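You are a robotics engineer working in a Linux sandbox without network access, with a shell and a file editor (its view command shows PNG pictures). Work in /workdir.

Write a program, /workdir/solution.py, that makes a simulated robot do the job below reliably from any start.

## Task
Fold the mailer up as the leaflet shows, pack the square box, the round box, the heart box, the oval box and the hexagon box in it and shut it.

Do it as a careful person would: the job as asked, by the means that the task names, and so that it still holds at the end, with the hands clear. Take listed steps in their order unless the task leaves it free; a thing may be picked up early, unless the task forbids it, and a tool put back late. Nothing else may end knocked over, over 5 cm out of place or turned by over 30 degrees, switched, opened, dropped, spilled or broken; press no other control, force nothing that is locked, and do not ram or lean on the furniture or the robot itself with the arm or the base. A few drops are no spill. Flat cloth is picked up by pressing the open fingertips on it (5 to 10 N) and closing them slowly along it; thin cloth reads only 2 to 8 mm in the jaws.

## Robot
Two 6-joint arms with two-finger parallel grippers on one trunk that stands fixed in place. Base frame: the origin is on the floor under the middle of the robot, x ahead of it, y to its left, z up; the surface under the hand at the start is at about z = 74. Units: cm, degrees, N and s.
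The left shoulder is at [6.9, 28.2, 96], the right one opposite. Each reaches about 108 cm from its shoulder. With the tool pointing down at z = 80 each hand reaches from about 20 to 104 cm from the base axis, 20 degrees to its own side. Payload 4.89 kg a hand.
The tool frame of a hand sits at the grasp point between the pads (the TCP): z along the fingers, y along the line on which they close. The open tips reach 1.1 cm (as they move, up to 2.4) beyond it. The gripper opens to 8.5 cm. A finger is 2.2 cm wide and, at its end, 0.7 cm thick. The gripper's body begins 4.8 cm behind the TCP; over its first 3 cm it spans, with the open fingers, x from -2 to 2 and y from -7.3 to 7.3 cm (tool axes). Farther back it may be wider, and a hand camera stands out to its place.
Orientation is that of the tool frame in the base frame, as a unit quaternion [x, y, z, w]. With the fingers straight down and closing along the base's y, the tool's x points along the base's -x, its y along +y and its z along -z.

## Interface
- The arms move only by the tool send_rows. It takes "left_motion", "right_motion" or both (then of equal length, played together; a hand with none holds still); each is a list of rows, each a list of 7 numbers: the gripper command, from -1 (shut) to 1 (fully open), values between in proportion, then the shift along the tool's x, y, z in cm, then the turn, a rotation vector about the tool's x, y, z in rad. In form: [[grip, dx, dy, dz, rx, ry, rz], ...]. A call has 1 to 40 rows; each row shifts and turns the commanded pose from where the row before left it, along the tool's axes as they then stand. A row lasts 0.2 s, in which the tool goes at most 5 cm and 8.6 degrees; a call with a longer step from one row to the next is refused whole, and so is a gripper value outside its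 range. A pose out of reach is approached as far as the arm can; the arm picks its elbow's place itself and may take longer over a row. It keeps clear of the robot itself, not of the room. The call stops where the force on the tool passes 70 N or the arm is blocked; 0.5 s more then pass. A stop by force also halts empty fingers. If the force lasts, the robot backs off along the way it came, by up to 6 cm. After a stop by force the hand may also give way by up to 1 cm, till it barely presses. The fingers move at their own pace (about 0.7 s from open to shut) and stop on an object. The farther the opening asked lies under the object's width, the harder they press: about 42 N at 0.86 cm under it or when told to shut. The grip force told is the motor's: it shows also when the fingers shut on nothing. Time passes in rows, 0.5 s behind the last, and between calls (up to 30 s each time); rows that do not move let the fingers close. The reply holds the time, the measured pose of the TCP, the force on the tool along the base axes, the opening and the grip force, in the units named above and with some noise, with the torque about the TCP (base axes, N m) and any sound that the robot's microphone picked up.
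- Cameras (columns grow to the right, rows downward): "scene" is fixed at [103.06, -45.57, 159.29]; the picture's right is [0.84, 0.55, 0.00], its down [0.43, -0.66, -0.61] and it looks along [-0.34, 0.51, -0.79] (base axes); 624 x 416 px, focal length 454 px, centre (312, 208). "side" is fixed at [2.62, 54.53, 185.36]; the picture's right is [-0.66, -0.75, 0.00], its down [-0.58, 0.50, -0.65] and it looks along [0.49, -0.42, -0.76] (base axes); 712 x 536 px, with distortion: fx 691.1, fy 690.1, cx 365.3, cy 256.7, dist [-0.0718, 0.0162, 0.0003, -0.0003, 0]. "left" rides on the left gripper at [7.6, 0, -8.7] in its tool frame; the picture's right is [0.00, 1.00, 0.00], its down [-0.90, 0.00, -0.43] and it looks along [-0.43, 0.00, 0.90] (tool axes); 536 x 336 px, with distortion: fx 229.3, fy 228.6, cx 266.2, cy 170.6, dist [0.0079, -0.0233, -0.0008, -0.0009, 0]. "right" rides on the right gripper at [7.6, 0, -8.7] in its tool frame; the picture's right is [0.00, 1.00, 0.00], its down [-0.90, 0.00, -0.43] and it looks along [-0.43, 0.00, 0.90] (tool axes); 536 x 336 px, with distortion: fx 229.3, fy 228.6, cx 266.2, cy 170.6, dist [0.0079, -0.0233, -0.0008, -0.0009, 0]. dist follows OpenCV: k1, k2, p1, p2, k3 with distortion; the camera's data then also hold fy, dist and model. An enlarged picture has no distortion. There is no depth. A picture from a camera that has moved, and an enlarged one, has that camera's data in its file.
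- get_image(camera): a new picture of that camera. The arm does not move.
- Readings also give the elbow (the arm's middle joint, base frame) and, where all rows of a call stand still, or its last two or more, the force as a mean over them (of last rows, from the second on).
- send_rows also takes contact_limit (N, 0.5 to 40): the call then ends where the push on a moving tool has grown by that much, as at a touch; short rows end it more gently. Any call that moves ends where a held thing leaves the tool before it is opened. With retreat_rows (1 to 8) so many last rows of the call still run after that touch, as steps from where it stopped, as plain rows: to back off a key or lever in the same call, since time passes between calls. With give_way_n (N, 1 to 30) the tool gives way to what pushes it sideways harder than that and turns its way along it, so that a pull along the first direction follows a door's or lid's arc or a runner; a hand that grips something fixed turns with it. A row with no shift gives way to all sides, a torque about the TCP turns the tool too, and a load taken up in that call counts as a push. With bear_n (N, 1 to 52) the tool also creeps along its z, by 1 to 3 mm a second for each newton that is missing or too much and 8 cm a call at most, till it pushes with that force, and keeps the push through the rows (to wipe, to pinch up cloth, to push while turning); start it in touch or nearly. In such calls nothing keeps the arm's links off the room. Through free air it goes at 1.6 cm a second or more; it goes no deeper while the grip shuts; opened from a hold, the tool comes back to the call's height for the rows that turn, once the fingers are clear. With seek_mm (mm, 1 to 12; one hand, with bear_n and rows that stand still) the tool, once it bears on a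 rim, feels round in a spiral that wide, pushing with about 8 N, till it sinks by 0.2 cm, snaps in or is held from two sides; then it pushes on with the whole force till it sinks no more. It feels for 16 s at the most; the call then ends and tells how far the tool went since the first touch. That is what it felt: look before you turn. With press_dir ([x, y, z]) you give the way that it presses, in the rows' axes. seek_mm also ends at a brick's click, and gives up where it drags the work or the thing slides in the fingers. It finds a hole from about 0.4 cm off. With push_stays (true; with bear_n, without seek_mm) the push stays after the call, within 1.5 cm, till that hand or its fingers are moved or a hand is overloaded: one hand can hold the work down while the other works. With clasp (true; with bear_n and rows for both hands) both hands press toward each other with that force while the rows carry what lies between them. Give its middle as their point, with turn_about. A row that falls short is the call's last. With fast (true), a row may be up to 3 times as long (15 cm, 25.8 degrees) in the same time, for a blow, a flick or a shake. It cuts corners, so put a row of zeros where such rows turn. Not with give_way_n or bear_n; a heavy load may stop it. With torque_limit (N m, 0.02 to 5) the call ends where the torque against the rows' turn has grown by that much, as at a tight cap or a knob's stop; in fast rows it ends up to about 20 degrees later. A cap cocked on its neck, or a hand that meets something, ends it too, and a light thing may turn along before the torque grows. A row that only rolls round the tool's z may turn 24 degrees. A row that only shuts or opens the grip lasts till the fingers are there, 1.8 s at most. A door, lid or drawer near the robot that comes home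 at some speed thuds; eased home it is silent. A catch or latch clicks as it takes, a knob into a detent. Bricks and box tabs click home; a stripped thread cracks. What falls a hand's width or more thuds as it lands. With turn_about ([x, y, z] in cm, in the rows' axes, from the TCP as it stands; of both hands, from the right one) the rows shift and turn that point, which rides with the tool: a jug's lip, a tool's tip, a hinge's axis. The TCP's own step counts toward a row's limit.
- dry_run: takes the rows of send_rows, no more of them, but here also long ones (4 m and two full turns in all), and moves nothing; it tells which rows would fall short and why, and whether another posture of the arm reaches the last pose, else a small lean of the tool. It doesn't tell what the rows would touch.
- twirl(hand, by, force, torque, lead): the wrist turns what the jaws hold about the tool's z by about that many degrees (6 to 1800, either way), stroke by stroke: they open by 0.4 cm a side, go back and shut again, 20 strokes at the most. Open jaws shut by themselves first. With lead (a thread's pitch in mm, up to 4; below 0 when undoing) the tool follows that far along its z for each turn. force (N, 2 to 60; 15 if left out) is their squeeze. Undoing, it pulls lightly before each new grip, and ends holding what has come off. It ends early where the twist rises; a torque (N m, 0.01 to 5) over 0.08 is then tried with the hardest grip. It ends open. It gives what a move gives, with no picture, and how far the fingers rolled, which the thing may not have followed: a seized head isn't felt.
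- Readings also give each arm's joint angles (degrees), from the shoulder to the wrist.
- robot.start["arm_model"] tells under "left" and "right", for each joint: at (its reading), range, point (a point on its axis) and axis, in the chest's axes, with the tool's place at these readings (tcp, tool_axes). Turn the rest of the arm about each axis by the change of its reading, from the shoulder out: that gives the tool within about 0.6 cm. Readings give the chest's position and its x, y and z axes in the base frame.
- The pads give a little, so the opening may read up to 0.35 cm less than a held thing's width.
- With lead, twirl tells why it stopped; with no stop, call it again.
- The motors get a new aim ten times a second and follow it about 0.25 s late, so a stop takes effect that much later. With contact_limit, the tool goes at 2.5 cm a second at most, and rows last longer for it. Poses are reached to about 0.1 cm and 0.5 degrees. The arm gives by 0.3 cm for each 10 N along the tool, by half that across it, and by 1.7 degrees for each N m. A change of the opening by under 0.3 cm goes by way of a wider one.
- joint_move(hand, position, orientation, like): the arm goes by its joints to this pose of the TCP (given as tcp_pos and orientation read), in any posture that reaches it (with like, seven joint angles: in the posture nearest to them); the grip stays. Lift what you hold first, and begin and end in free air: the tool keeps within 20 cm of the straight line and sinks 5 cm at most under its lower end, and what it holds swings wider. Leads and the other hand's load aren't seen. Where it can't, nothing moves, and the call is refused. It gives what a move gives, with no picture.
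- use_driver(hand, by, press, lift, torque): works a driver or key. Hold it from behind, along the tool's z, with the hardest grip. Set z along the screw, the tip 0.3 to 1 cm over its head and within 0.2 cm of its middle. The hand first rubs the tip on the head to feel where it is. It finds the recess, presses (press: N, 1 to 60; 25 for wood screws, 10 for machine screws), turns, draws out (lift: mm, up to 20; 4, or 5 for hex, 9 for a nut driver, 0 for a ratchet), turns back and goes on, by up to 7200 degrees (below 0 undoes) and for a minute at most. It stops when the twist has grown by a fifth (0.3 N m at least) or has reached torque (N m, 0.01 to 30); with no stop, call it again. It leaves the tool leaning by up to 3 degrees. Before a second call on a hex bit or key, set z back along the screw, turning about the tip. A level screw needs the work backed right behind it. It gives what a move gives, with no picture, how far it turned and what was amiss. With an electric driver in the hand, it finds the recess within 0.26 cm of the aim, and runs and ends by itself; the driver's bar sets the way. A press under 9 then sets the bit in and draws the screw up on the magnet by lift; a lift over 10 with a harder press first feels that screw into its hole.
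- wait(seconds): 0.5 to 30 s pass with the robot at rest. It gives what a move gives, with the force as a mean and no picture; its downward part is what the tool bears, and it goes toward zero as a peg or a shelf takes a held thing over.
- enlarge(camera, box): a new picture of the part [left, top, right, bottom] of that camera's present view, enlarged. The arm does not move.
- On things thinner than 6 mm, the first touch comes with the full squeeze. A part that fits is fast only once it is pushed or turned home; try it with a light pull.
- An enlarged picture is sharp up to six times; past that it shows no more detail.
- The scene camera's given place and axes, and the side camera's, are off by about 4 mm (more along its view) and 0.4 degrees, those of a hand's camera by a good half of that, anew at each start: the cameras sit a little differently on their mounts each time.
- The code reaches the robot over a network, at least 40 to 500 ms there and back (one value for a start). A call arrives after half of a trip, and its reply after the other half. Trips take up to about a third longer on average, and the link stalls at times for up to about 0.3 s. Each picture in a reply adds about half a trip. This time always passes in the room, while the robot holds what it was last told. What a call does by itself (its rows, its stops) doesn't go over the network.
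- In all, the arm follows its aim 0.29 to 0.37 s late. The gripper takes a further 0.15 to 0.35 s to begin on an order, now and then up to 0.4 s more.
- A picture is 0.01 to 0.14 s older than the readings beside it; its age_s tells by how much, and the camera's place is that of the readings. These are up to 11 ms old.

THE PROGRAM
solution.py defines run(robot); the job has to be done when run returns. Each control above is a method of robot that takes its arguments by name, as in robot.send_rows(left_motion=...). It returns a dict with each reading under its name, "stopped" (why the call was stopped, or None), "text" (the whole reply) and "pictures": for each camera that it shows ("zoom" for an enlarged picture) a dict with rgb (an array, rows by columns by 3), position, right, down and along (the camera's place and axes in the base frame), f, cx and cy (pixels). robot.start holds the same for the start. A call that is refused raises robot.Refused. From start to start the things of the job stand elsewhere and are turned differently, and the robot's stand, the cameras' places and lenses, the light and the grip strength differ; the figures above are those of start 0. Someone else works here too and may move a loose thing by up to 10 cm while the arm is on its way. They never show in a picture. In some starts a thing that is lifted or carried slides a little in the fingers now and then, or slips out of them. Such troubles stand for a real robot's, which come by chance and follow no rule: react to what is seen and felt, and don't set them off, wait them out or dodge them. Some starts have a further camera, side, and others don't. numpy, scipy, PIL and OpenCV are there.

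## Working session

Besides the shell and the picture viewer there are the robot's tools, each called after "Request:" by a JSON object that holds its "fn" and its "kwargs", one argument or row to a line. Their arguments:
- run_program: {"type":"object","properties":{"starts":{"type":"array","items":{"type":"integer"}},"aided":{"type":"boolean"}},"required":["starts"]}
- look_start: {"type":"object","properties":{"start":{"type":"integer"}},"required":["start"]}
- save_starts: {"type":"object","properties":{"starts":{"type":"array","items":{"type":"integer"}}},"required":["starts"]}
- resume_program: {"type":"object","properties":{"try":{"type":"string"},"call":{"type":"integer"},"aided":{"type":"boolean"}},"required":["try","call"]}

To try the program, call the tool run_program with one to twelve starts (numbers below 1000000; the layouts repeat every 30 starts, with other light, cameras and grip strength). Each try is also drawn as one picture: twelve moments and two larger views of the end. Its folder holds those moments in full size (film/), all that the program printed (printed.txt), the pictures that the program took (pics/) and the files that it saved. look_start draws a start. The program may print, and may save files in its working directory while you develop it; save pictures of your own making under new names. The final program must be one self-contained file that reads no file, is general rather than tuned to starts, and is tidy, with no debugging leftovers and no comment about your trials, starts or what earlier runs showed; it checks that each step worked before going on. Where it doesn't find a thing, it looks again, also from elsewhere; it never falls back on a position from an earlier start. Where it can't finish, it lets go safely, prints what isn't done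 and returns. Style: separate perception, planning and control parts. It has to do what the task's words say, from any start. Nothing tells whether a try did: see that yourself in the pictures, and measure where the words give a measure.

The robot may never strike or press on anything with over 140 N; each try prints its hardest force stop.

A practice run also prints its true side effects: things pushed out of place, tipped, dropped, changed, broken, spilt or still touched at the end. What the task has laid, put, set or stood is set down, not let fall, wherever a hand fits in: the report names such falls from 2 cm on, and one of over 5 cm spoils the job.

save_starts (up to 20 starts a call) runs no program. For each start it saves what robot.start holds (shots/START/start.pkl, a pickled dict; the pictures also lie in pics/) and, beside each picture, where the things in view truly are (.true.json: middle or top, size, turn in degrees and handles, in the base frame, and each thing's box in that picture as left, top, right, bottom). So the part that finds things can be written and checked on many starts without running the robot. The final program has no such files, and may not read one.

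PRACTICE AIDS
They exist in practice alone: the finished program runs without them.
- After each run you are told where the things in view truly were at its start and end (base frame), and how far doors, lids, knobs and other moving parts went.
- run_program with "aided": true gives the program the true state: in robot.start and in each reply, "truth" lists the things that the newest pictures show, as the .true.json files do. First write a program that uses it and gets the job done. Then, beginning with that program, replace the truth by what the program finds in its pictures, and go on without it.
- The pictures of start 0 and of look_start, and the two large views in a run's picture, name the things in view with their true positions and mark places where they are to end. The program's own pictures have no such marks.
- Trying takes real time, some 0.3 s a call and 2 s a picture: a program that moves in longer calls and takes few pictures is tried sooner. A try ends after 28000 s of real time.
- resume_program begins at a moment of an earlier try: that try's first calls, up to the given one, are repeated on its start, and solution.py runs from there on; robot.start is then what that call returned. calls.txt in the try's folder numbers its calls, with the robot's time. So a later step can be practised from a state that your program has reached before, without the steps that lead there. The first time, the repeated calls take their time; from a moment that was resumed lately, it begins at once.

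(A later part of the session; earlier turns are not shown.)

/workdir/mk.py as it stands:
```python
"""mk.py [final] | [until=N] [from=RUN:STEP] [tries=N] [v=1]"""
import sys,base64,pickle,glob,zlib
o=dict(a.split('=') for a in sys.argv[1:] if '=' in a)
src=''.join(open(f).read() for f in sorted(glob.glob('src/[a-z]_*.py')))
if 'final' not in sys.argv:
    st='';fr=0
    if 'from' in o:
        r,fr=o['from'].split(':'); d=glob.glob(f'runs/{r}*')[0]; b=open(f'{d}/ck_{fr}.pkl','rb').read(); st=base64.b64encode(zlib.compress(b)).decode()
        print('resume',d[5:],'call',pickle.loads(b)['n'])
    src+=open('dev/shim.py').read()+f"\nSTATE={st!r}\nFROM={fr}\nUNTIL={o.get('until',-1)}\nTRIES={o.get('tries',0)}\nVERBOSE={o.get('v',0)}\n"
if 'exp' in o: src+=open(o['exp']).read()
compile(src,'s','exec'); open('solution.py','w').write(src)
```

```bash
cd /workdir; sed -n '/^\[187\]/,/==== 5/p' runs/048_start0/log.txt | cut -c1-200;  tail -22 runs/048_start0/log.txt | cut -c1-200
```

```text
[187] 443 r3 p=[-4.87 -6.75  3.5 ] e=[0.05 0.13 0.02] F=[2.76 8.68 5.7 ] o=0.92
[188] 446 l10 p=[ 6.34 -6.5   7.69] e=[ 0.34  0.08 -0.4 ] F=[-0.1  0.3 -0.4] o=0.0
[188] 446 r0 p=[-4.86 -7.03  3.48] e=[ 0.06 -0.15 -0.  ] F=[-3.11 -0.88  9.6 ] o=0.92
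[189] 448 l7 p=[ 6.42 -6.5   7.04] e=[0.42 0.08 1.45] F=[-8.2  -0.24 34.  ] o=0.0
[190] 450 l3 p=[ 6.43 -6.49  7.02] e=[0.43 0.09 1.93] F=[-9.29  0.87 43.2 ] o=0.0
[191] 451 r3 p=[-4.83 -7.07  3.39] e=[ 0.09 -0.19 -0.09] F=[-0.71 -1.19 -1.1 ] o=0.94 heard: click, click
[192] 453 l6 p=[ 6.29 -3.29 12.09] e=[ 0.29  0.24 -0.5 ] F=[-0.1 -0.5  0.4] o=0.0
[193] 455 r1 p=[-4.71 -7.09  3.41] e=[ 0.21 -0.21 -0.07] F=[-1.1  -0.19  0.1 ] o=2.2
[194] 456 r3 p=[-4.92 -7.14 12.16] e=[-0.   -0.26 -0.32] F=[-0.09  0.8  -0.3 ] o=2.2
[195] 460 l15 p=[ 0.26 20.98 20.93] e=[ 0.26 -0.02 -0.46] F=[0.4 0.4 0.5] o=8.54
[195] 460 r15 p=[ 0.03 -5.35 21.07] e=[ 0.03 -0.35 -0.32] F=[ 0.6 -0.3 -0.2] o=8.52
   FIT [196, 197] q=0.86 [68.86 -8.99  0.38] d=[ 0.16 -0.39 -0.03] {} | fw=89 iw=91 l=0 lf=0 lfe=90 ls=89 rfe=90 rs=89 wt=88 dM=[-0.06  0.09] -0.4
   BOX 196 square box 0.95 [ 95.17 -18.87   0.35] [ 0.07 -0.17] 89 0
4 fold the front wall over: call 197 t=460 fw=89 iw=91 l=0 lf=0 lfe=90 ls=89 rfe=90 rs=89 wt=88 dM=[-0.06  0.09] -0.4
==== 5 fold the wings and the flap (call 197)
[233] 555 l3 p=[ 0.29 28.96  2.38] e=[0.29 0.84 0.04] F=[ 1.12 15.89  5.1 ] o=0.0
[234] 558 l9 p=[ 0.26 27.94  4.71] e=[0.26 0.9  0.17] F=[-3.67 17.63 10.1 ] o=0.0
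[235] 559 l4 p=[ 0.27 29.81  2.4 ] e=[ 0.27  0.25 -0.15] F=[0.41 0.7  2.6 ] o=0.0
[236] 564 l19 p=[ 0.3  24.12  4.17] e=[ 0.3   0.27 -0.09] F=[0.43 3.3  4.  ] o=0.0
[237] 569 l23 p=[ 0.3  24.1   4.15] e=[ 0.3   0.25 -0.11] F=[1.32 2.19 3.3 ] o=0.0
[238] 572 l8 p=[ 0.18 28.41  7.44] e=[ 0.18  0.33 -0.19] F=[ 0.09 -0.7  -0.1 ] o=0.0
[239] 574 l11 p=[ 0.27 21.26 20.84] e=[ 0.27  0.26 -0.55] F=[-0.1  0.3  0.2] o=8.51
[239] 574 r11 p=[-0.18 -5.18 21.19] e=[-0.18 -0.18 -0.2 ] F=[ 0.7  -0.11  1.1 ] o=8.52
   FIT [240, 241] q=0.71 [68.9  -9.17  0.11] d=[ 0.03 -0.31 -0.33] {'near wing': 109, 'far wing': 102, 'flap': 76} | fw=89 iw=91 l=0 lf=79 lfe=90 llw=101 rfe=90 rlw=100 wt=88 dM=[-0.1   0.17] 0.9
   BOX 240 square box 0.95 [ 95.23 -18.87  90.63] [ 0.13 -0.17] 90 0
5 fold the wings and the flap: call 241 t=574 fw=89 iw=91 l=0 lf=79 lfe=90 llw=101 rfe=90 rlw=100 wt=88 dM=[-0.1   0.17] 0.9
==== 6 pack the square box (call 241)
[242] 581 l15 p=[-6.6  51.06 25.88] e=[ 0.2  -0.12 -0.12] F=[0.3 0.4 0.1] o=8.51
[243] 585 r15 p=[ 24.87 -10.52   9.94] e=[ 0.03 -0.32 -0.26] F=[ 0.5  0.6 -0.3] o=8.52
   BOX 244 square box 0.96 [ 95.09 -18.68   0.73] [-0.01  0.02] 90 0
[245] 587 r5 p=[24.8  -9.85  9.96] e=[ 0.05 -0.28 -0.24] F=[-0.5  0.4  0.8] o=6.39
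[246] 588 r1 p=[25.32 -9.77  7.04] e=[ 0.05 -0.2  -0.2 ] F=[0.4 0.1 1.8] o=6.39
[247] 591 r8 p=[26.01 -9.84  3.01] e=[ 0.04 -0.27 -0.29] F=[ 0.3 -0.3  0.7] o=6.39
[248] 593 r1 p=[26.01 -9.84  3.01] e=[ 0.04 -0.27 -0.29] F=[-0.1  0.2  0.4] o=0.02
  !! [248] the square box is not in the jaws; trying again
FAILED in pack the square box call 248 Failure(Hitch('the square box is not in the jaws'))
cpu 4 t 592.6
```

```bash
cd /workdir; python3 mk.py from=048_start0:6 tries=3 v=1
```

```text
resume 048_start0 call 241
```

Request:
{"fn": "resume_program", "kwargs": {
  "try": "048_start0",
  "call": 241,
  "aided": true
}}

```text
start 0: the program ran to its end; ended at 695 s after 54 calls; force stops 0; side effects: none; picture: runs/049_start0/film.png
truly, at the start (base frame, cm): mailer middle [78.9, -3.2, 74.1], turned 31.0 degrees; square box middle [95.1, -18.7, 75.5], turned -179.0 degrees; mailer inside top [78.8, -3.1, 74.3], turned 31.0 degrees; round box middle [73.8, 33.0, 75.5], turned -81.0 degrees; heart box middle [64.2, -23.0, 75.3], turned -85.0 degrees; oval box middle [67.6, 43.4, 75.4], turned 8.0 degrees; hexagon box middle [75.0, -30.2, 75.5], turned 77.0 degrees; mailer lid flap middle [65.6, 19.3, 74.1], turned to 0.0 degrees (shut 90.0, open 0.0); mailer left front ear middle [74.0, -17.0, 74.1], turned to -0.0 degrees (shut 90.0, open 0.0); mailer lid middle [69.8, 12.2, 74.1], turned to -0.0 degrees (shut 90.0, open 0.0); mailer right lid wing middle [78.5, 17.6, 74.1], turned to 0.0 degrees (shut 90.0, open 0.0); mailer left lid wing middle [60.8, 7.2, 74.1], turned to 0.0 degrees (shut 90.0, open 0.0); mailer left side middle [69.2, -8.9, 74.1], turned to 0.0 degrees (shut 90.0, open 0.0); mailer inner wall middle [86.0, -15.3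, 74.1], turned to 0.0 degrees (shut 90.0, open 0.0); mailer wall top middle [84.8, -13.2, 74.1], turned to -0.0 degrees (shut 90.0, open 0.0); mailer front wall middle [83.6, -11.2, 74.1], turned to -0.0 degrees (shut 90.0, open 0.0)
truly, at the end (base frame, cm): mailer middle [68.7, -7.9, 74.2], turned 13.0 degrees; square box middle [101.0, -24.0, 75.5], turned -174.0 degrees; mailer inside top [68.6, -7.7, 74.3], turned 13.0 degrees; round box middle [73.8, 33.0, 75.5], turned -81.0 degrees; heart box middle [64.6, -33.3, 75.3], turned -94.0 degrees; oval box middle [67.6, 43.4, 75.4], turned 8.0 degrees; hexagon box middle [76.0, -33.5, 75.5], turned 74.0 degrees; mailer inner wall middle [70.4, -15.6, 78.9], turned to 70.1 degrees (shut 90.0, open 0.0); mailer wall top middle [70.8, -17.4, 77.7], turned to 33.3 degrees (shut 90.0, open 0.0); mailer front wall middle [70.5, -16.1, 75.8], turned to 51.8 degrees (shut 90.0, open 0.0); mailer right front ear middle [76.7, -13.3, 76.3], turned to 85.0 degrees (shut 90.0, open 0.0); mailer left front ear middle [63.7, -16.2, 76.3], turned to 85.0 degrees (shut 90.0, open 0.0); mailer lid middle [64.8, 9.6, 74.2], turned to 0.0 degrees (shut 90.0, open 0.0); mailer right back ear middle [73.9, 0.6, 76.3], turned to 82.2 degrees (shut 90.0, open 0.0); mailer right side middle [77.7, -5.9, 76.2], turned to 87.4 degrees (shut 90.0, open 0.0); mailer right lid wing middle [74.7, 12.1, 74.2], turned to 0.8 degrees (shut 90.0, open 0.0)
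truly, parts that move: mailer lid flap turns from 90 (shut) to 0 (open) degrees: 0 at the start, -0.3 to 0.3 on the way, -0 at the end; mailer left front ear turns from 90 (shut) to 0 (open) degrees: -0 at the start, -0 to 98.1 on the way, 85 at the end; mailer lid turns from 90 (shut) to 0 (open) degrees: -0 at the start, -0.1 to 0.3 on the way, 0 at the end; mailer right lid wing turns from 90 (shut) to 0 (open) degrees: 0 at the start, 0 to 0.8 on the way, 0.8 at the end; mailer left lid wing turns from 90 (shut) to 0 (open) degrees: 0 at the start, -2.3 to 0 on the way, -1.4 at the end; mailer left side turns from 90 (shut) to 0 (open) degrees: 0 at the start, 0 to 92.3 on the way, 87.4 at the end; mailer inner wall turns from 90 (shut) to 0 (open) degrees: 0 at the start, -0.2 to 121.7 on the way, 70.1 at the end; mailer wall top turns from 90 (shut) to 0 (open) degrees: -0 at the start, -0.1 to 60.2 on the way, 33.3 at the end
  !! [248] the square box is not in the jaws; trying again
FAILED in pack the square box call 295 Failure('the mailer is not to be seen')
cpu 13 t 694.1
```

```bash
cd /workdir; ls runs | tail -4; wc -l runs/048_start0/calls.txt runs/049_start0/calls.txt; sed -n '138,144p;236,250p' runs/048_start0/calls.txt; echo; sed -n '138,144p;186,200p;236,250p' runs/049_start0/calls.txt; head -20 runs/049_start0/log.txt | cut -c1-220
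```

```text
047_start13
047_start3
048_start0
049_start0
  248 runs/048_start0/calls.txt
  295 runs/049_start0/calls.txt
  543 total
138 338.3 s send_rows
139 338.4 s get_image
140 338.6 s get_image
141 340.3 s send_rows
142 343.9 s send_rows
143 346.7 s send_rows
144 348.5 s send_rows
236 563.7 s send_rows
237 569.1 s send_rows
238 571.5 s send_rows
239 574.4 s send_rows
240 574.6 s get_image
241 574.9 s get_image
242 581.2 s send_rows
243 585.1 s send_rows
244 585.3 s get_image
245 587.4 s send_rows
246 588.4 s send_rows
247 590.9 s send_rows
248 592.6 s send_rows

138 338.3 s send_rows
139 338.4 s get_image
140 338.6 s get_image
141 340.3 s send_rows
142 343.9 s send_rows
143 346.7 s send_rows
144 348.5 s send_rows
186 441.6 s send_rows
187 442.9 s send_rows
188 445.6 s send_rows
189 447.8 s send_rows
190 449.1 s send_rows
191 450.5 s send_rows
192 452.4 s send_rows
193 453.8 s send_rows
194 455.2 s send_rows
195 459.0 s send_rows
196 459.1 s get_image
197 459.4 s get_image
198 461.7 s send_rows
199 464.1 s send_rows
200 466.8 s send_rows
236 562.0 s send_rows
237 567.4 s send_rows
238 569.7 s send_rows
239 572.9 s send_rows
240 573.0 s get_image
241 573.3 s get_image
242 578.1 s send_rows
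243 582.0 s send_rows
244 582.1 s get_image
245 584.1 s send_rows
246 585.1 s send_rows
247 587.5 s send_rows
248 589.2 s send_rows
249 590.2 s send_rows
250 592.4 s send_rows
==== 6 pack the square box (call 241)
[242] 578 l15 p=[-6.67 51.05 25.88] e=[ 0.13 -0.13 -0.12] F=[-0.3  0.1 -0.9] o=8.5
[242] 578 r0 p=[-0.15 -4.91 21.18] e=[-0.14 -0.22 -0.21] F=[-0.2  0.1  0. ] o=8.55
[243] 582 r15 p=[ 24.84 -10.53   9.93] e=[ 0.   -0.33 -0.27] F=[0.  0.3 0.8] o=8.55
   BOX 244 square box 0.96 [ 95.12 -18.67   0.52] [0.02 0.03] 90 0
[245] 584 r5 p=[24.79 -9.84  9.99] e=[ 0.01 -0.29 -0.21] F=[ 0.8 -0.1 -0.4] o=6.42
[246] 585 r1 p=[25.37 -9.72  7.06] e=[ 0.07 -0.17 -0.18] F=[0.  1.3 0.9] o=6.42
[247] 588 r8 p=[26.   -9.88  3.01] e=[ 0.   -0.33 -0.29] F=[-0.3 -0.9  0. ] o=6.42
[248] 589 r1 p=[26.01 -9.9   3.02] e=[ 0.01 -0.35 -0.28] F=[ 0.   1.4 -0.9] o=0.0
  !! [248] the square box is not in the jaws; trying again
[249] 590 l1 p=[-6.7  51.06 25.9 ] e=[0. 0. 0.] F=[-0.  -0.2  0.6] o=8.5
[250] 592 r7 p=[26.13 -9.83 13.09] e=[0.12 0.07 0.09] F=[0.  0.2 0.4] o=0.0
[251] 596 l15 p=[ 0.11 21.12 21.24] e=[ 0.11  0.12 -0.15] F=[-0.9  0.  -0.1] o=8.5
[251] 596 r15 p=[ 0.22 -5.11 21.37] e=[ 0.22 -0.11 -0.02] F=[-0.4  0.3 -0.1] o=8.52
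   FIT [252, 253] q=0.18 [69.39 -9.83  4.45] d=[ 0.49 -0.66  4.35] {} | fw=52 iw=70 l=0 lfe=85 ls=87 rfe=85 rlw=1 rs=87 wt=33 dM=[-0.69  1.93] 8.5
[254] 601 r15 p=[ -6.76 -32.98  26.13] e=[ 0.2  -0.16  0.13] F=[-0.3 -0.5 -0.3] o=8.52
[255] 605 l15 p=[ 1.18 37.17 39.86] e=[ 0.01 -0.   -0.14] F=[ 0.   0.5 -0.2] o=8.5
[257] 608 l9 p=[ 1.41 13.09 39.67] e=[ 0.28 -0.08 -0.33] F=[-0.8 -0.1 -0.8] o=8.5
[259] 612 l15 p=[-6.79 51.01 25.95] e=[ 0.01 -0.18 -0.05] F=[-0.5  0.2 -0.3] o=8.5
[260] 615 r9 p=[  1.27 -18.75  40.19] e=[0.2  0.08 0.19] F=[-0.6 -0.4  0.2] o=8.52
```

View /workdir/runs/049_start0/film.png

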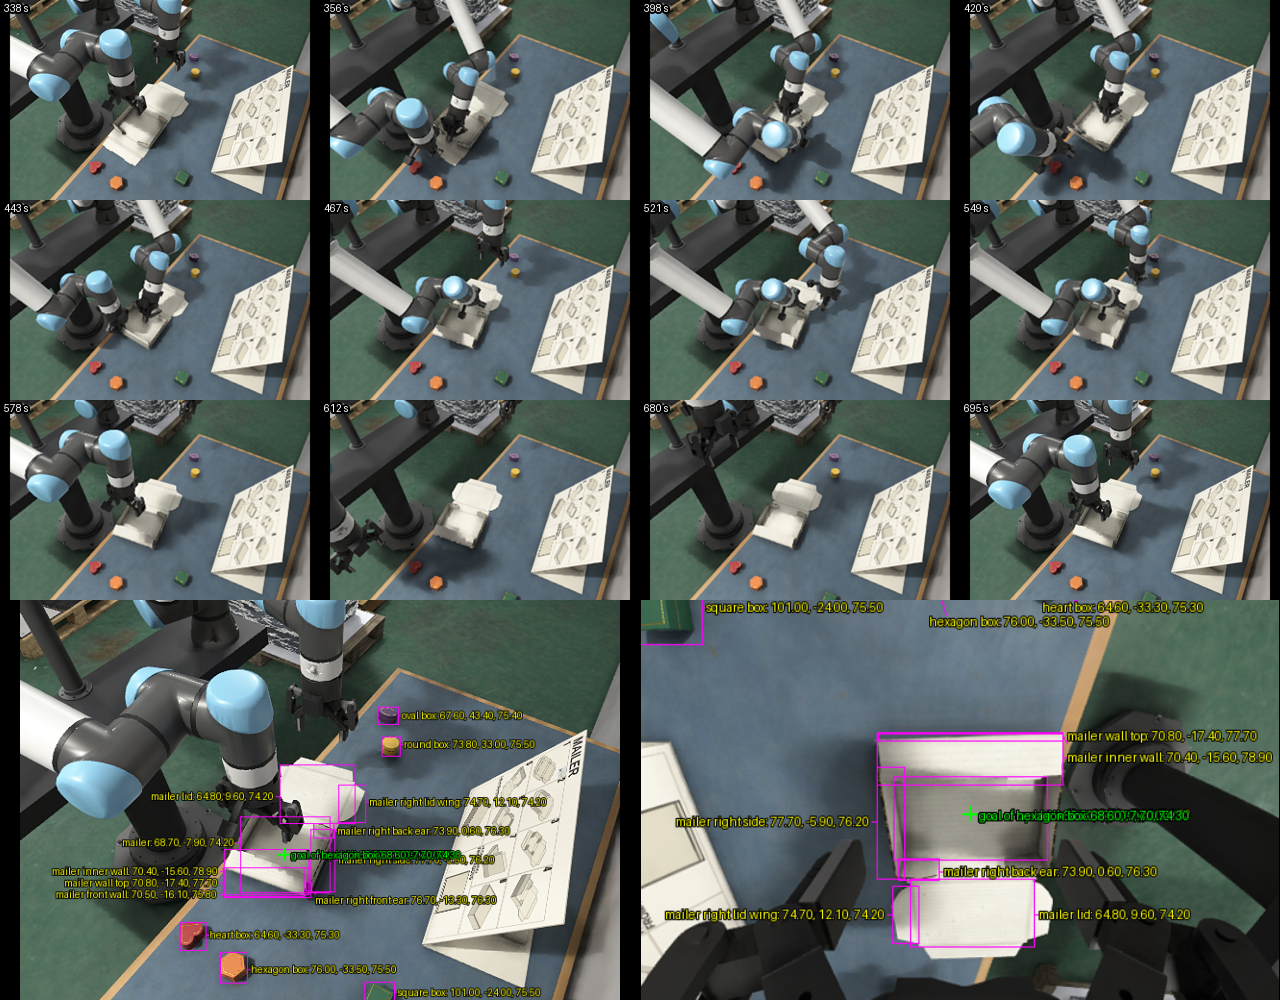

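```bash
cd /workdir; python3 mk.py tries=3
```

```text
(no output)
```

Request:
{"fn": "run_program", "kwargs": {
  "starts": [0,3,13,5],
  "aided": true
}}

```text
start 0: the program ran to its end; ended at 670 s after 294 calls; force stops 0; side effects: mailer front is still touched; mailer inner is still touched; picture: runs/050_start0/film.png
truly, at the start (base frame, cm): mailer middle [78.9, -3.2, 74.1], turned 31.0 degrees; square box middle [95.1, -18.7, 75.5], turned -179.0 degrees; mailer inside top [78.8, -3.1, 74.3], turned 31.0 degrees; round box middle [73.8, 33.0, 75.5], turned -81.0 degrees; heart box middle [64.2, -23.0, 75.3], turned -85.0 degrees; oval box middle [67.6, 43.4, 75.4], turned 8.0 degrees; hexagon box middle [75.0, -30.2, 75.5], turned 77.0 degrees; mailer lid flap middle [65.6, 19.3, 74.1], turned to 0.0 degrees (shut 90.0, open 0.0); mailer left front ear middle [74.0, -17.0, 74.1], turned to -0.0 degrees (shut 90.0, open 0.0); mailer lid middle [69.8, 12.2, 74.1], turned to -0.0 degrees (shut 90.0, open 0.0); mailer right lid wing middle [78.5, 17.6, 74.1], turned to 0.0 degrees (shut 90.0, open 0.0); mailer left lid wing middle [60.8, 7.2, 74.1], turned to 0.0 degrees (shut 90.0, open 0.0); mailer left side middle [69.2, -8.9, 74.1], turned to 0.0 degrees (shut 90.0, open 0.0); mailer inner wall middle [86.0, -15.3, 74.1], turned to 0.0 degrees (shut 90.0, open 0.0); mailer wall top middle [84.8, -13.2, 74.1], turned to -0.0 degrees (shut 90.0, open 0.0); mailer front wall middle [83.6, -11.2, 74.1], turned to -0.0 degrees (shut 90.0, open 0.0)
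truly, at the end (base frame, cm): mailer middle [67.8, -9.9, 80.3], turned 1.0 degrees; square box middle [95.1, -18.7, 75.5], turned -179.0 degrees; mailer inside top [67.8, -9.7, 80.4], turned 1.0 degrees; round box middle [73.8, 33.0, 75.5], turned -81.0 degrees; heart box middle [64.6, -33.5, 75.3], turned -91.0 degrees; oval box middle [67.6, 43.4, 75.4], turned 8.0 degrees; hexagon box middle [75.0, -30.2, 75.5], turned 77.0 degrees; mailer left front ear middle [61.9, -16.2, 84.9], turned to 89.4 degrees (shut 90.0, open 0.0); mailer right front ear middle [75.0, -16.1, 82.6], turned to 89.3 degrees (shut 90.0, open 0.0); mailer wall top middle [68.8, -15.9, 85.9], turned to 46.0 degrees (shut 90.0, open 0.0); mailer inner wall middle [68.5, -15.1, 84.2], turned to 107.2 degrees (shut 90.0, open 0.0); mailer front wall middle [68.5, -16.6, 83.8], turned to 87.8 degrees (shut 90.0, open 0.0); mailer right side middle [77.2, -9.4, 80.7], turned to 87.6 degrees (shut 90.0, open 0.0); mailer left side middle [59.1, -9.6, 83.9], turned to 88.9 degrees (shut 90.0, open 0.0); mailer right back ear middle [74.6, -2.3, 79.7], turned to 79.7 degrees (shut 90.0, open 0.0); mailer left back ear middle [61.0, -2.5, 82.0], turned to 79.8 degrees (shut 90.0, open 0.0)
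truly, parts that move: mailer lid flap turns from 90 (shut) to 0 (open) degrees: 0 at the start, 0 to 0.3 on the way, 0.3 at the end; mailer left front ear turns from 90 (shut) to 0 (open) degrees: -0 at the start, -46 to 142 on the way, 89.4 at the end; mailer lid turns from 90 (shut) to 0 (open) degrees: -0 at the start, -0.2 to 0.1 on the way, 0 at the end; mailer right lid wing turns from 90 (shut) to 0 (open) degrees: 0 at the start, 0 to 0.1 on the way, 0.1 at the end; mailer left lid wing turns from 90 (shut) to 0 (open) degrees: 0 at the start, 0 to 0 on the way, 0 at the end; mailer left side turns from 90 (shut) to 0 (open) degrees: 0 at the start, -0.1 to 150.7 on the way, 88.9 at the end; mailer inner wall turns from 90 (shut) to 0 (open) degrees: 0 at the start, -0.2 to 122.3 on the way, 107.2 at the end; mailer wall top turns from 90 (shut) to 0 (open) degrees: -0 at the start, -0.1 to 59.7 on the way, 46 at the end
  !! [29] something is in the way of the fingers; trying again
  !! [184] the tabs have not clicked home; trying again
  !! [239] the tabs have not clicked home; trying again
  !! [294] the tabs have not clicked home; trying again
FAILED in fold the front wall over call 294 Failure(Hitch('the tabs have not clicked home'))
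cpu 30 t 670.2

start 3: the program ran to its end; ended at 579 s after 218 calls; force stops 0; side effects: none; picture: runs/050_start3/film.png
truly, at the start (base frame, cm): mailer middle [82.9, -5.0, 74.1], turned 27.0 degrees; square box middle [83.9, -36.0, 75.5], turned 158.0 degrees; mailer inside top [82.8, -4.8, 74.3], turned 27.0 degrees; round box middle [82.4, 28.8, 75.5], turned -147.0 degrees; heart box middle [95.5, -28.6, 75.3], turned 5.0 degrees; oval box middle [74.6, 27.3, 75.4], turned 38.0 degrees; hexagon box middle [69.6, -21.3, 75.5], turned 161.0 degrees; mailer left front ear middle [77.3, -18.5, 74.1], turned to -0.0 degrees (shut 90.0, open 0.0); mailer left side middle [72.9, -10.2, 74.1], turned to 0.0 degrees (shut 90.0, open 0.0); mailer left lid wing middle [65.4, 6.4, 74.1], turned to 0.0 degrees (shut 90.0, open 0.0); mailer wall top middle [88.3, -15.3, 74.1], turned to -0.0 degrees (shut 90.0, open 0.0); mailer inner wall middle [89.3, -17.4, 74.1], turned to 0.0 degrees (shut 90.0, open 0.0); mailer front wall middle [87.2, -13.2, 74.1], turned to -0.0 degrees (shut 90.0, open 0.0); mailer left back ear middle [68.8, -2.0, 74.1], turned to 0.0 degrees (shut 90.0, open 0.0); mailer lid flap middle [70.9, 18.2, 74.1], turned to 0.0 degrees (shut 90.0, open 0.0); mailer lid middle [74.7, 10.9, 74.1], turned to -0.0 degrees (shut 90.0, open 0.0)
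truly, at the end (base frame, cm): mailer middle [73.7, -8.9, 74.2], turned 0.0 degrees; square box middle [83.9, -36.0, 75.5], turned 158.0 degrees; mailer inside top [73.7, -8.7, 74.3], turned 0.0 degrees; round box middle [82.4, 28.8, 75.5], turned -147.0 degrees; heart box middle [95.5, -28.6, 75.3], turned 5.0 degrees; oval box middle [74.6, 27.3, 75.4], turned 38.0 degrees; hexagon box middle [70.0, -33.5, 75.5], turned 152.0 degrees; mailer wall top middle [73.8, -15.7, 78.3], turned to 79.6 degrees (shut 90.0, open 0.0); mailer inner wall middle [73.8, -15.3, 76.4], turned to 99.2 degrees (shut 90.0, open 0.0); mailer front wall middle [73.8, -16.0, 76.2], turned to 89.4 degrees (shut 90.0, open 0.0); mailer left front ear middle [67.2, -15.7, 76.2], turned to 89.5 degrees (shut 90.0, open 0.0); mailer right front ear middle [80.4, -15.7, 76.2], turned to 89.5 degrees (shut 90.0, open 0.0); mailer left side middle [64.6, -8.9, 76.2], turned to 90.6 degrees (shut 90.0, open 0.0); mailer right side middle [82.9, -8.8, 76.2], turned to 90.6 degrees (shut 90.0, open 0.0); mailer lid flap middle [73.6, 17.3, 74.2], turned to 0.1 degrees (shut 90.0, open 0.0); mailer lid middle [73.6, 9.1, 74.2], turned to 0.1 degrees (shut 90.0, open 0.0)
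truly, parts that move: mailer left front ear turns from 90 (shut) to 0 (open) degrees: -0 at the start, -55.5 to 139.2 on the way, 89.5 at the end; mailer left side turns from 90 (shut) to 0 (open) degrees: 0 at the start, -0.8 to 153.4 on the way, 90.6 at the end; mailer left lid wing turns from 90 (shut) to 0 (open) degrees: 0 at the start, 0 to 0 on the way, 0 at the end; mailer wall top turns from 90 (shut) to 0 (open) degrees: -0 at the start, -0 to 98.6 on the way, 79.6 at the end; mailer inner wall turns from 90 (shut) to 0 (open) degrees: 0 at the start, -0.2 to 99.2 on the way, 99.2 at the end; mailer front wall turns from 90 (shut) to 0 (open) degrees: -0 at the start, -0.1 to 91 on the way, 89.4 at the end; mailer left back ear turns from 90 (shut) to 0 (open) degrees: 0 at the start, -55.4 to 138.7 on the way, 79.5 at the end; mailer lid flap turns from 90 (shut) to 0 (open) degrees: 0 at the start, 0 to 0.2 on the way, 0.1 at the end
  !! [169] the front wall is not rolled over; trying again
  !! [170] the left hand fell short of its aim; trying again
FAILED in fold the front wall over call 218 Failure('the mailer is not to be seen')
cpu 40 t 577.5

start 13: the program ran to its end; ended at 688 s after 291 calls; force stops 0; side effects: none; picture: runs/050_start13/film.png
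truly, at the start (base frame, cm): mailer middle [79.0, 5.8, 74.1], turned -172.0 degrees; square box middle [73.1, -29.5, 75.5], turned -125.0 degrees; mailer inside top [79.0, 5.6, 74.3], turned -172.0 degrees; round box middle [73.4, 32.4, 75.5], turned -131.0 degrees; heart box middle [108.9, -18.6, 75.3], turned 116.0 degrees; oval box middle [99.7, 27.6, 75.4], turned -62.0 degrees; hexagon box middle [81.9, -32.9, 75.5], turned -91.0 degrees; mailer right front ear middle [66.7, 13.6, 74.1], turned to -0.0 degrees (shut 90.0, open 0.0); mailer right side middle [67.9, 4.3, 74.1], turned to 0.0 degrees (shut 90.0, open 0.0); mailer right lid wing middle [71.3, -13.6, 74.1], turned to 0.0 degrees (shut 90.0, open 0.0); mailer lid flap middle [82.4, -20.2, 74.1], turned to 0.0 degrees (shut 90.0, open 0.0); mailer inner wall middle [77.2, 19.6, 74.1], turned to 0.0 degrees (shut 90.0, open 0.0); mailer wall top middle [77.5, 17.3, 74.1], turned to -0.0 degrees (shut 90.0, open 0.0); mailer front wall middle [77.8, 14.9, 74.1], turned to -0.0 degrees (shut 90.0, open 0.0); mailer right back ear middle [69.1, -4.8, 74.1], turned to 0.0 degrees (shut 90.0, open 0.0); mailer lid middle [81.4, -12.0, 74.1], turned to 0.0 degrees (shut 90.0, open 0.0)
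truly, at the end (base frame, cm): mailer middle [73.5, 9.4, 74.1], turned -179.0 degrees; square box middle [79.0, 12.0, 75.8], turned -89.0 degrees; mailer inside top [73.5, 9.2, 74.3], turned -179.0 degrees; round box middle [73.4, 32.4, 75.5], turned -131.0 degrees; heart box middle [108.9, -18.6, 75.3], turned 116.0 degrees; oval box middle [99.7, 27.6, 75.4], turned -62.0 degrees; hexagon box middle [81.9, -32.9, 75.5], turned -91.0 degrees; mailer wall top middle [73.4, 16.2, 78.2], turned to 91.9 degrees (shut 90.0, open 0.0); mailer left back ear middle [80.4, 2.3, 76.2], turned to 80.3 degrees (shut 90.0, open 0.0); mailer left side middle [82.6, 9.5, 76.2], turned to 89.9 degrees (shut 90.0, open 0.0); mailer inner wall middle [73.4, 15.9, 76.2], turned to 87.1 degrees (shut 90.0, open 0.0); mailer front wall middle [73.4, 16.6, 76.2], turned to 89.3 degrees (shut 90.0, open 0.0); mailer left front ear middle [79.9, 16.3, 76.2], turned to 89.5 degrees (shut 90.0, open 0.0); mailer right back ear middle [66.7, 2.1, 76.2], turned to 79.8 degrees (shut 90.0, open 0.0); mailer right side middle [64.3, 9.3, 76.2], turned to 90.1 degrees (shut 90.0, open 0.0); mailer back wall middle [73.6, 0.2, 74.2], turned to 0.0 degrees (shut 90.0, open 0.0)
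truly, parts that move: mailer right front ear turns from 90 (shut) to 0 (open) degrees: -0 at the start, -57.3 to 144.2 on the way, 89.5 at the end; mailer right side turns from 90 (shut) to 0 (open) degrees: 0 at the start, -1.9 to 153.9 on the way, 90.1 at the end; mailer right lid wing turns from 90 (shut) to 0 (open) degrees: 0 at the start, -0.6 to 169 on the way, 101 at the end; mailer lid flap turns from 90 (shut) to 0 (open) degrees: 0 at the start, -0.1 to 139 on the way, 80.7 at the end; mailer inner wall turns from 90 (shut) to 0 (open) degrees: 0 at the start, -0.2 to 108 on the way, 87.1 at the end; mailer wall top turns from 90 (shut) to 0 (open) degrees: -0 at the start, -0 to 98 on the way, 91.9 at the end; mailer front wall turns from 90 (shut) to 0 (open) degrees: -0 at the start, -0 to 91.1 on the way, 89.3 at the end; mailer right back ear turns from 90 (shut) to 0 (open) degrees: 0 at the start, -57.3 to 139.7 on the way, 79.8 at the end
  !! [221] the mailer has moved; trying again
  !! [256] the mailer has moved; trying again
  !! [291] the mailer has moved; trying again
FAILED in pack the square box call 291 Failure(Hitch('the mailer has moved'))
cpu 35 t 687.7

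start 5: the program ran to its end; ended at 525 s after 215 calls; force stops 0; side effects: none; picture: runs/050_start5/film.png
truly, at the start (base frame, cm): mailer middle [73.7, -2.5, 74.1], turned 0.0 degrees; square box middle [66.2, -36.5, 75.5], turned -59.0 degrees; mailer inside top [73.7, -2.3, 74.3], turned 0.0 degrees; round box middle [92.2, 17.1, 75.5], turned 73.0 degrees; heart box middle [89.2, -29.6, 75.3], turned 21.0 degrees; oval box middle [83.8, 35.6, 75.4], turned -90.0 degrees; hexagon box middle [74.8, -29.4, 75.5], turned 115.0 degrees; mailer left lid wing middle [63.5, 15.7, 74.1], turned to 0.0 degrees (shut 90.0, open 0.0); mailer lid flap middle [73.7, 23.7, 74.1], turned to 0.0 degrees (shut 90.0, open 0.0); mailer lid middle [73.7, 15.5, 74.1], turned to 0.0 degrees (shut 90.0, open 0.0); mailer left back ear middle [62.5, 6.7, 74.1], turned to 0.0 degrees (shut 90.0, open 0.0); mailer inner wall middle [73.7, -16.4, 74.1], turned to 0.0 degrees (shut 90.0, open 0.0); mailer wall top middle [73.7, -14.1, 74.1], turned to -0.0 degrees (shut 90.0, open 0.0); mailer back wall middle [73.7, 6.8, 74.1], turned to -0.0 degrees (shut 90.0, open 0.0); mailer front wall middle [73.7, -11.7, 74.1], turned to -0.0 degrees (shut 90.0, open 0.0); mailer left front ear middle [62.5, -11.8, 74.1], turned to -0.0 degrees (shut 90.0, open 0.0)
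truly, at the end (base frame, cm): mailer middle [68.3, -8.3, 74.2], turned 1.0 degrees; square box middle [66.2, -36.5, 75.5], turned -59.0 degrees; mailer inside top [68.3, -8.1, 74.3], turned 1.0 degrees; round box middle [92.2, 17.1, 75.5], turned 73.0 degrees; heart box middle [89.2, -29.6, 75.3], turned 21.0 degrees; oval box middle [83.8, 35.6, 75.4], turned -90.0 degrees; hexagon box middle [77.4, -32.0, 75.5], turned 114.0 degrees; mailer wall top middle [68.4, -15.1, 78.3], turned to 78.8 degrees (shut 90.0, open 0.0); mailer inner wall middle [68.4, -14.7, 76.4], turned to 100.0 degrees (shut 90.0, open 0.0); mailer front wall middle [68.5, -15.5, 76.2], turned to 89.4 degrees (shut 90.0, open 0.0); mailer left front ear middle [61.9, -15.2, 76.2], turned to 89.5 degrees (shut 90.0, open 0.0); mailer right front ear middle [75.0, -15.0, 76.2], turned to 89.5 degrees (shut 90.0, open 0.0); mailer lid flap middle [67.9, 17.9, 74.2], turned to 0.0 degrees (shut 90.0, open 0.0); mailer left side middle [59.2, -8.4, 76.2], turned to 90.6 degrees (shut 90.0, open 0.0); mailer right side middle [77.5, -8.1, 76.2], turned to 90.3 degrees (shut 90.0, open 0.0); mailer lid middle [68.1, 9.7, 74.2], turned to -0.0 degrees (shut 90.0, open 0.0)
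truly, parts that move: mailer left lid wing turns from 90 (shut) to 0 (open) degrees: 0 at the start, 0 to 0 on the way, -0 at the end; mailer lid flap turns from 90 (shut) to 0 (open) degrees: 0 at the start, 0 to 0 on the way, 0 at the end; mailer lid turns from 90 (shut) to 0 (open) degrees: 0 at the start, -0.2 to 0 on the way, -0 at the end; mailer left back ear turns from 90 (shut) to 0 (open) degrees: 0 at the start, -64.9 to 143.1 on the way, 82 at the end; mailer inner wall turns from 90 (shut) to 0 (open) degrees: 0 at the start, -0.2 to 108.9 on the way, 100 at the end; mailer wall top turns from 90 (shut) to 0 (open) degrees: -0 at the start, -0 to 98.2 on the way, 78.8 at the end; mailer back wall turns from 90 (shut) to 0 (open) degrees: -0 at the start, -0.1 to 0.4 on the way, 0 at the end; mailer front wall turns from 90 (shut) to 0 (open) degrees: -0 at the start, -0 to 91.1 on the way, 89.4 at the end
  !! [168] the tabs have not clicked home; trying again
FAILED in fold the front wall over call 215 Failure('the mailer is not to be seen')
cpu 39 t 524.9
```

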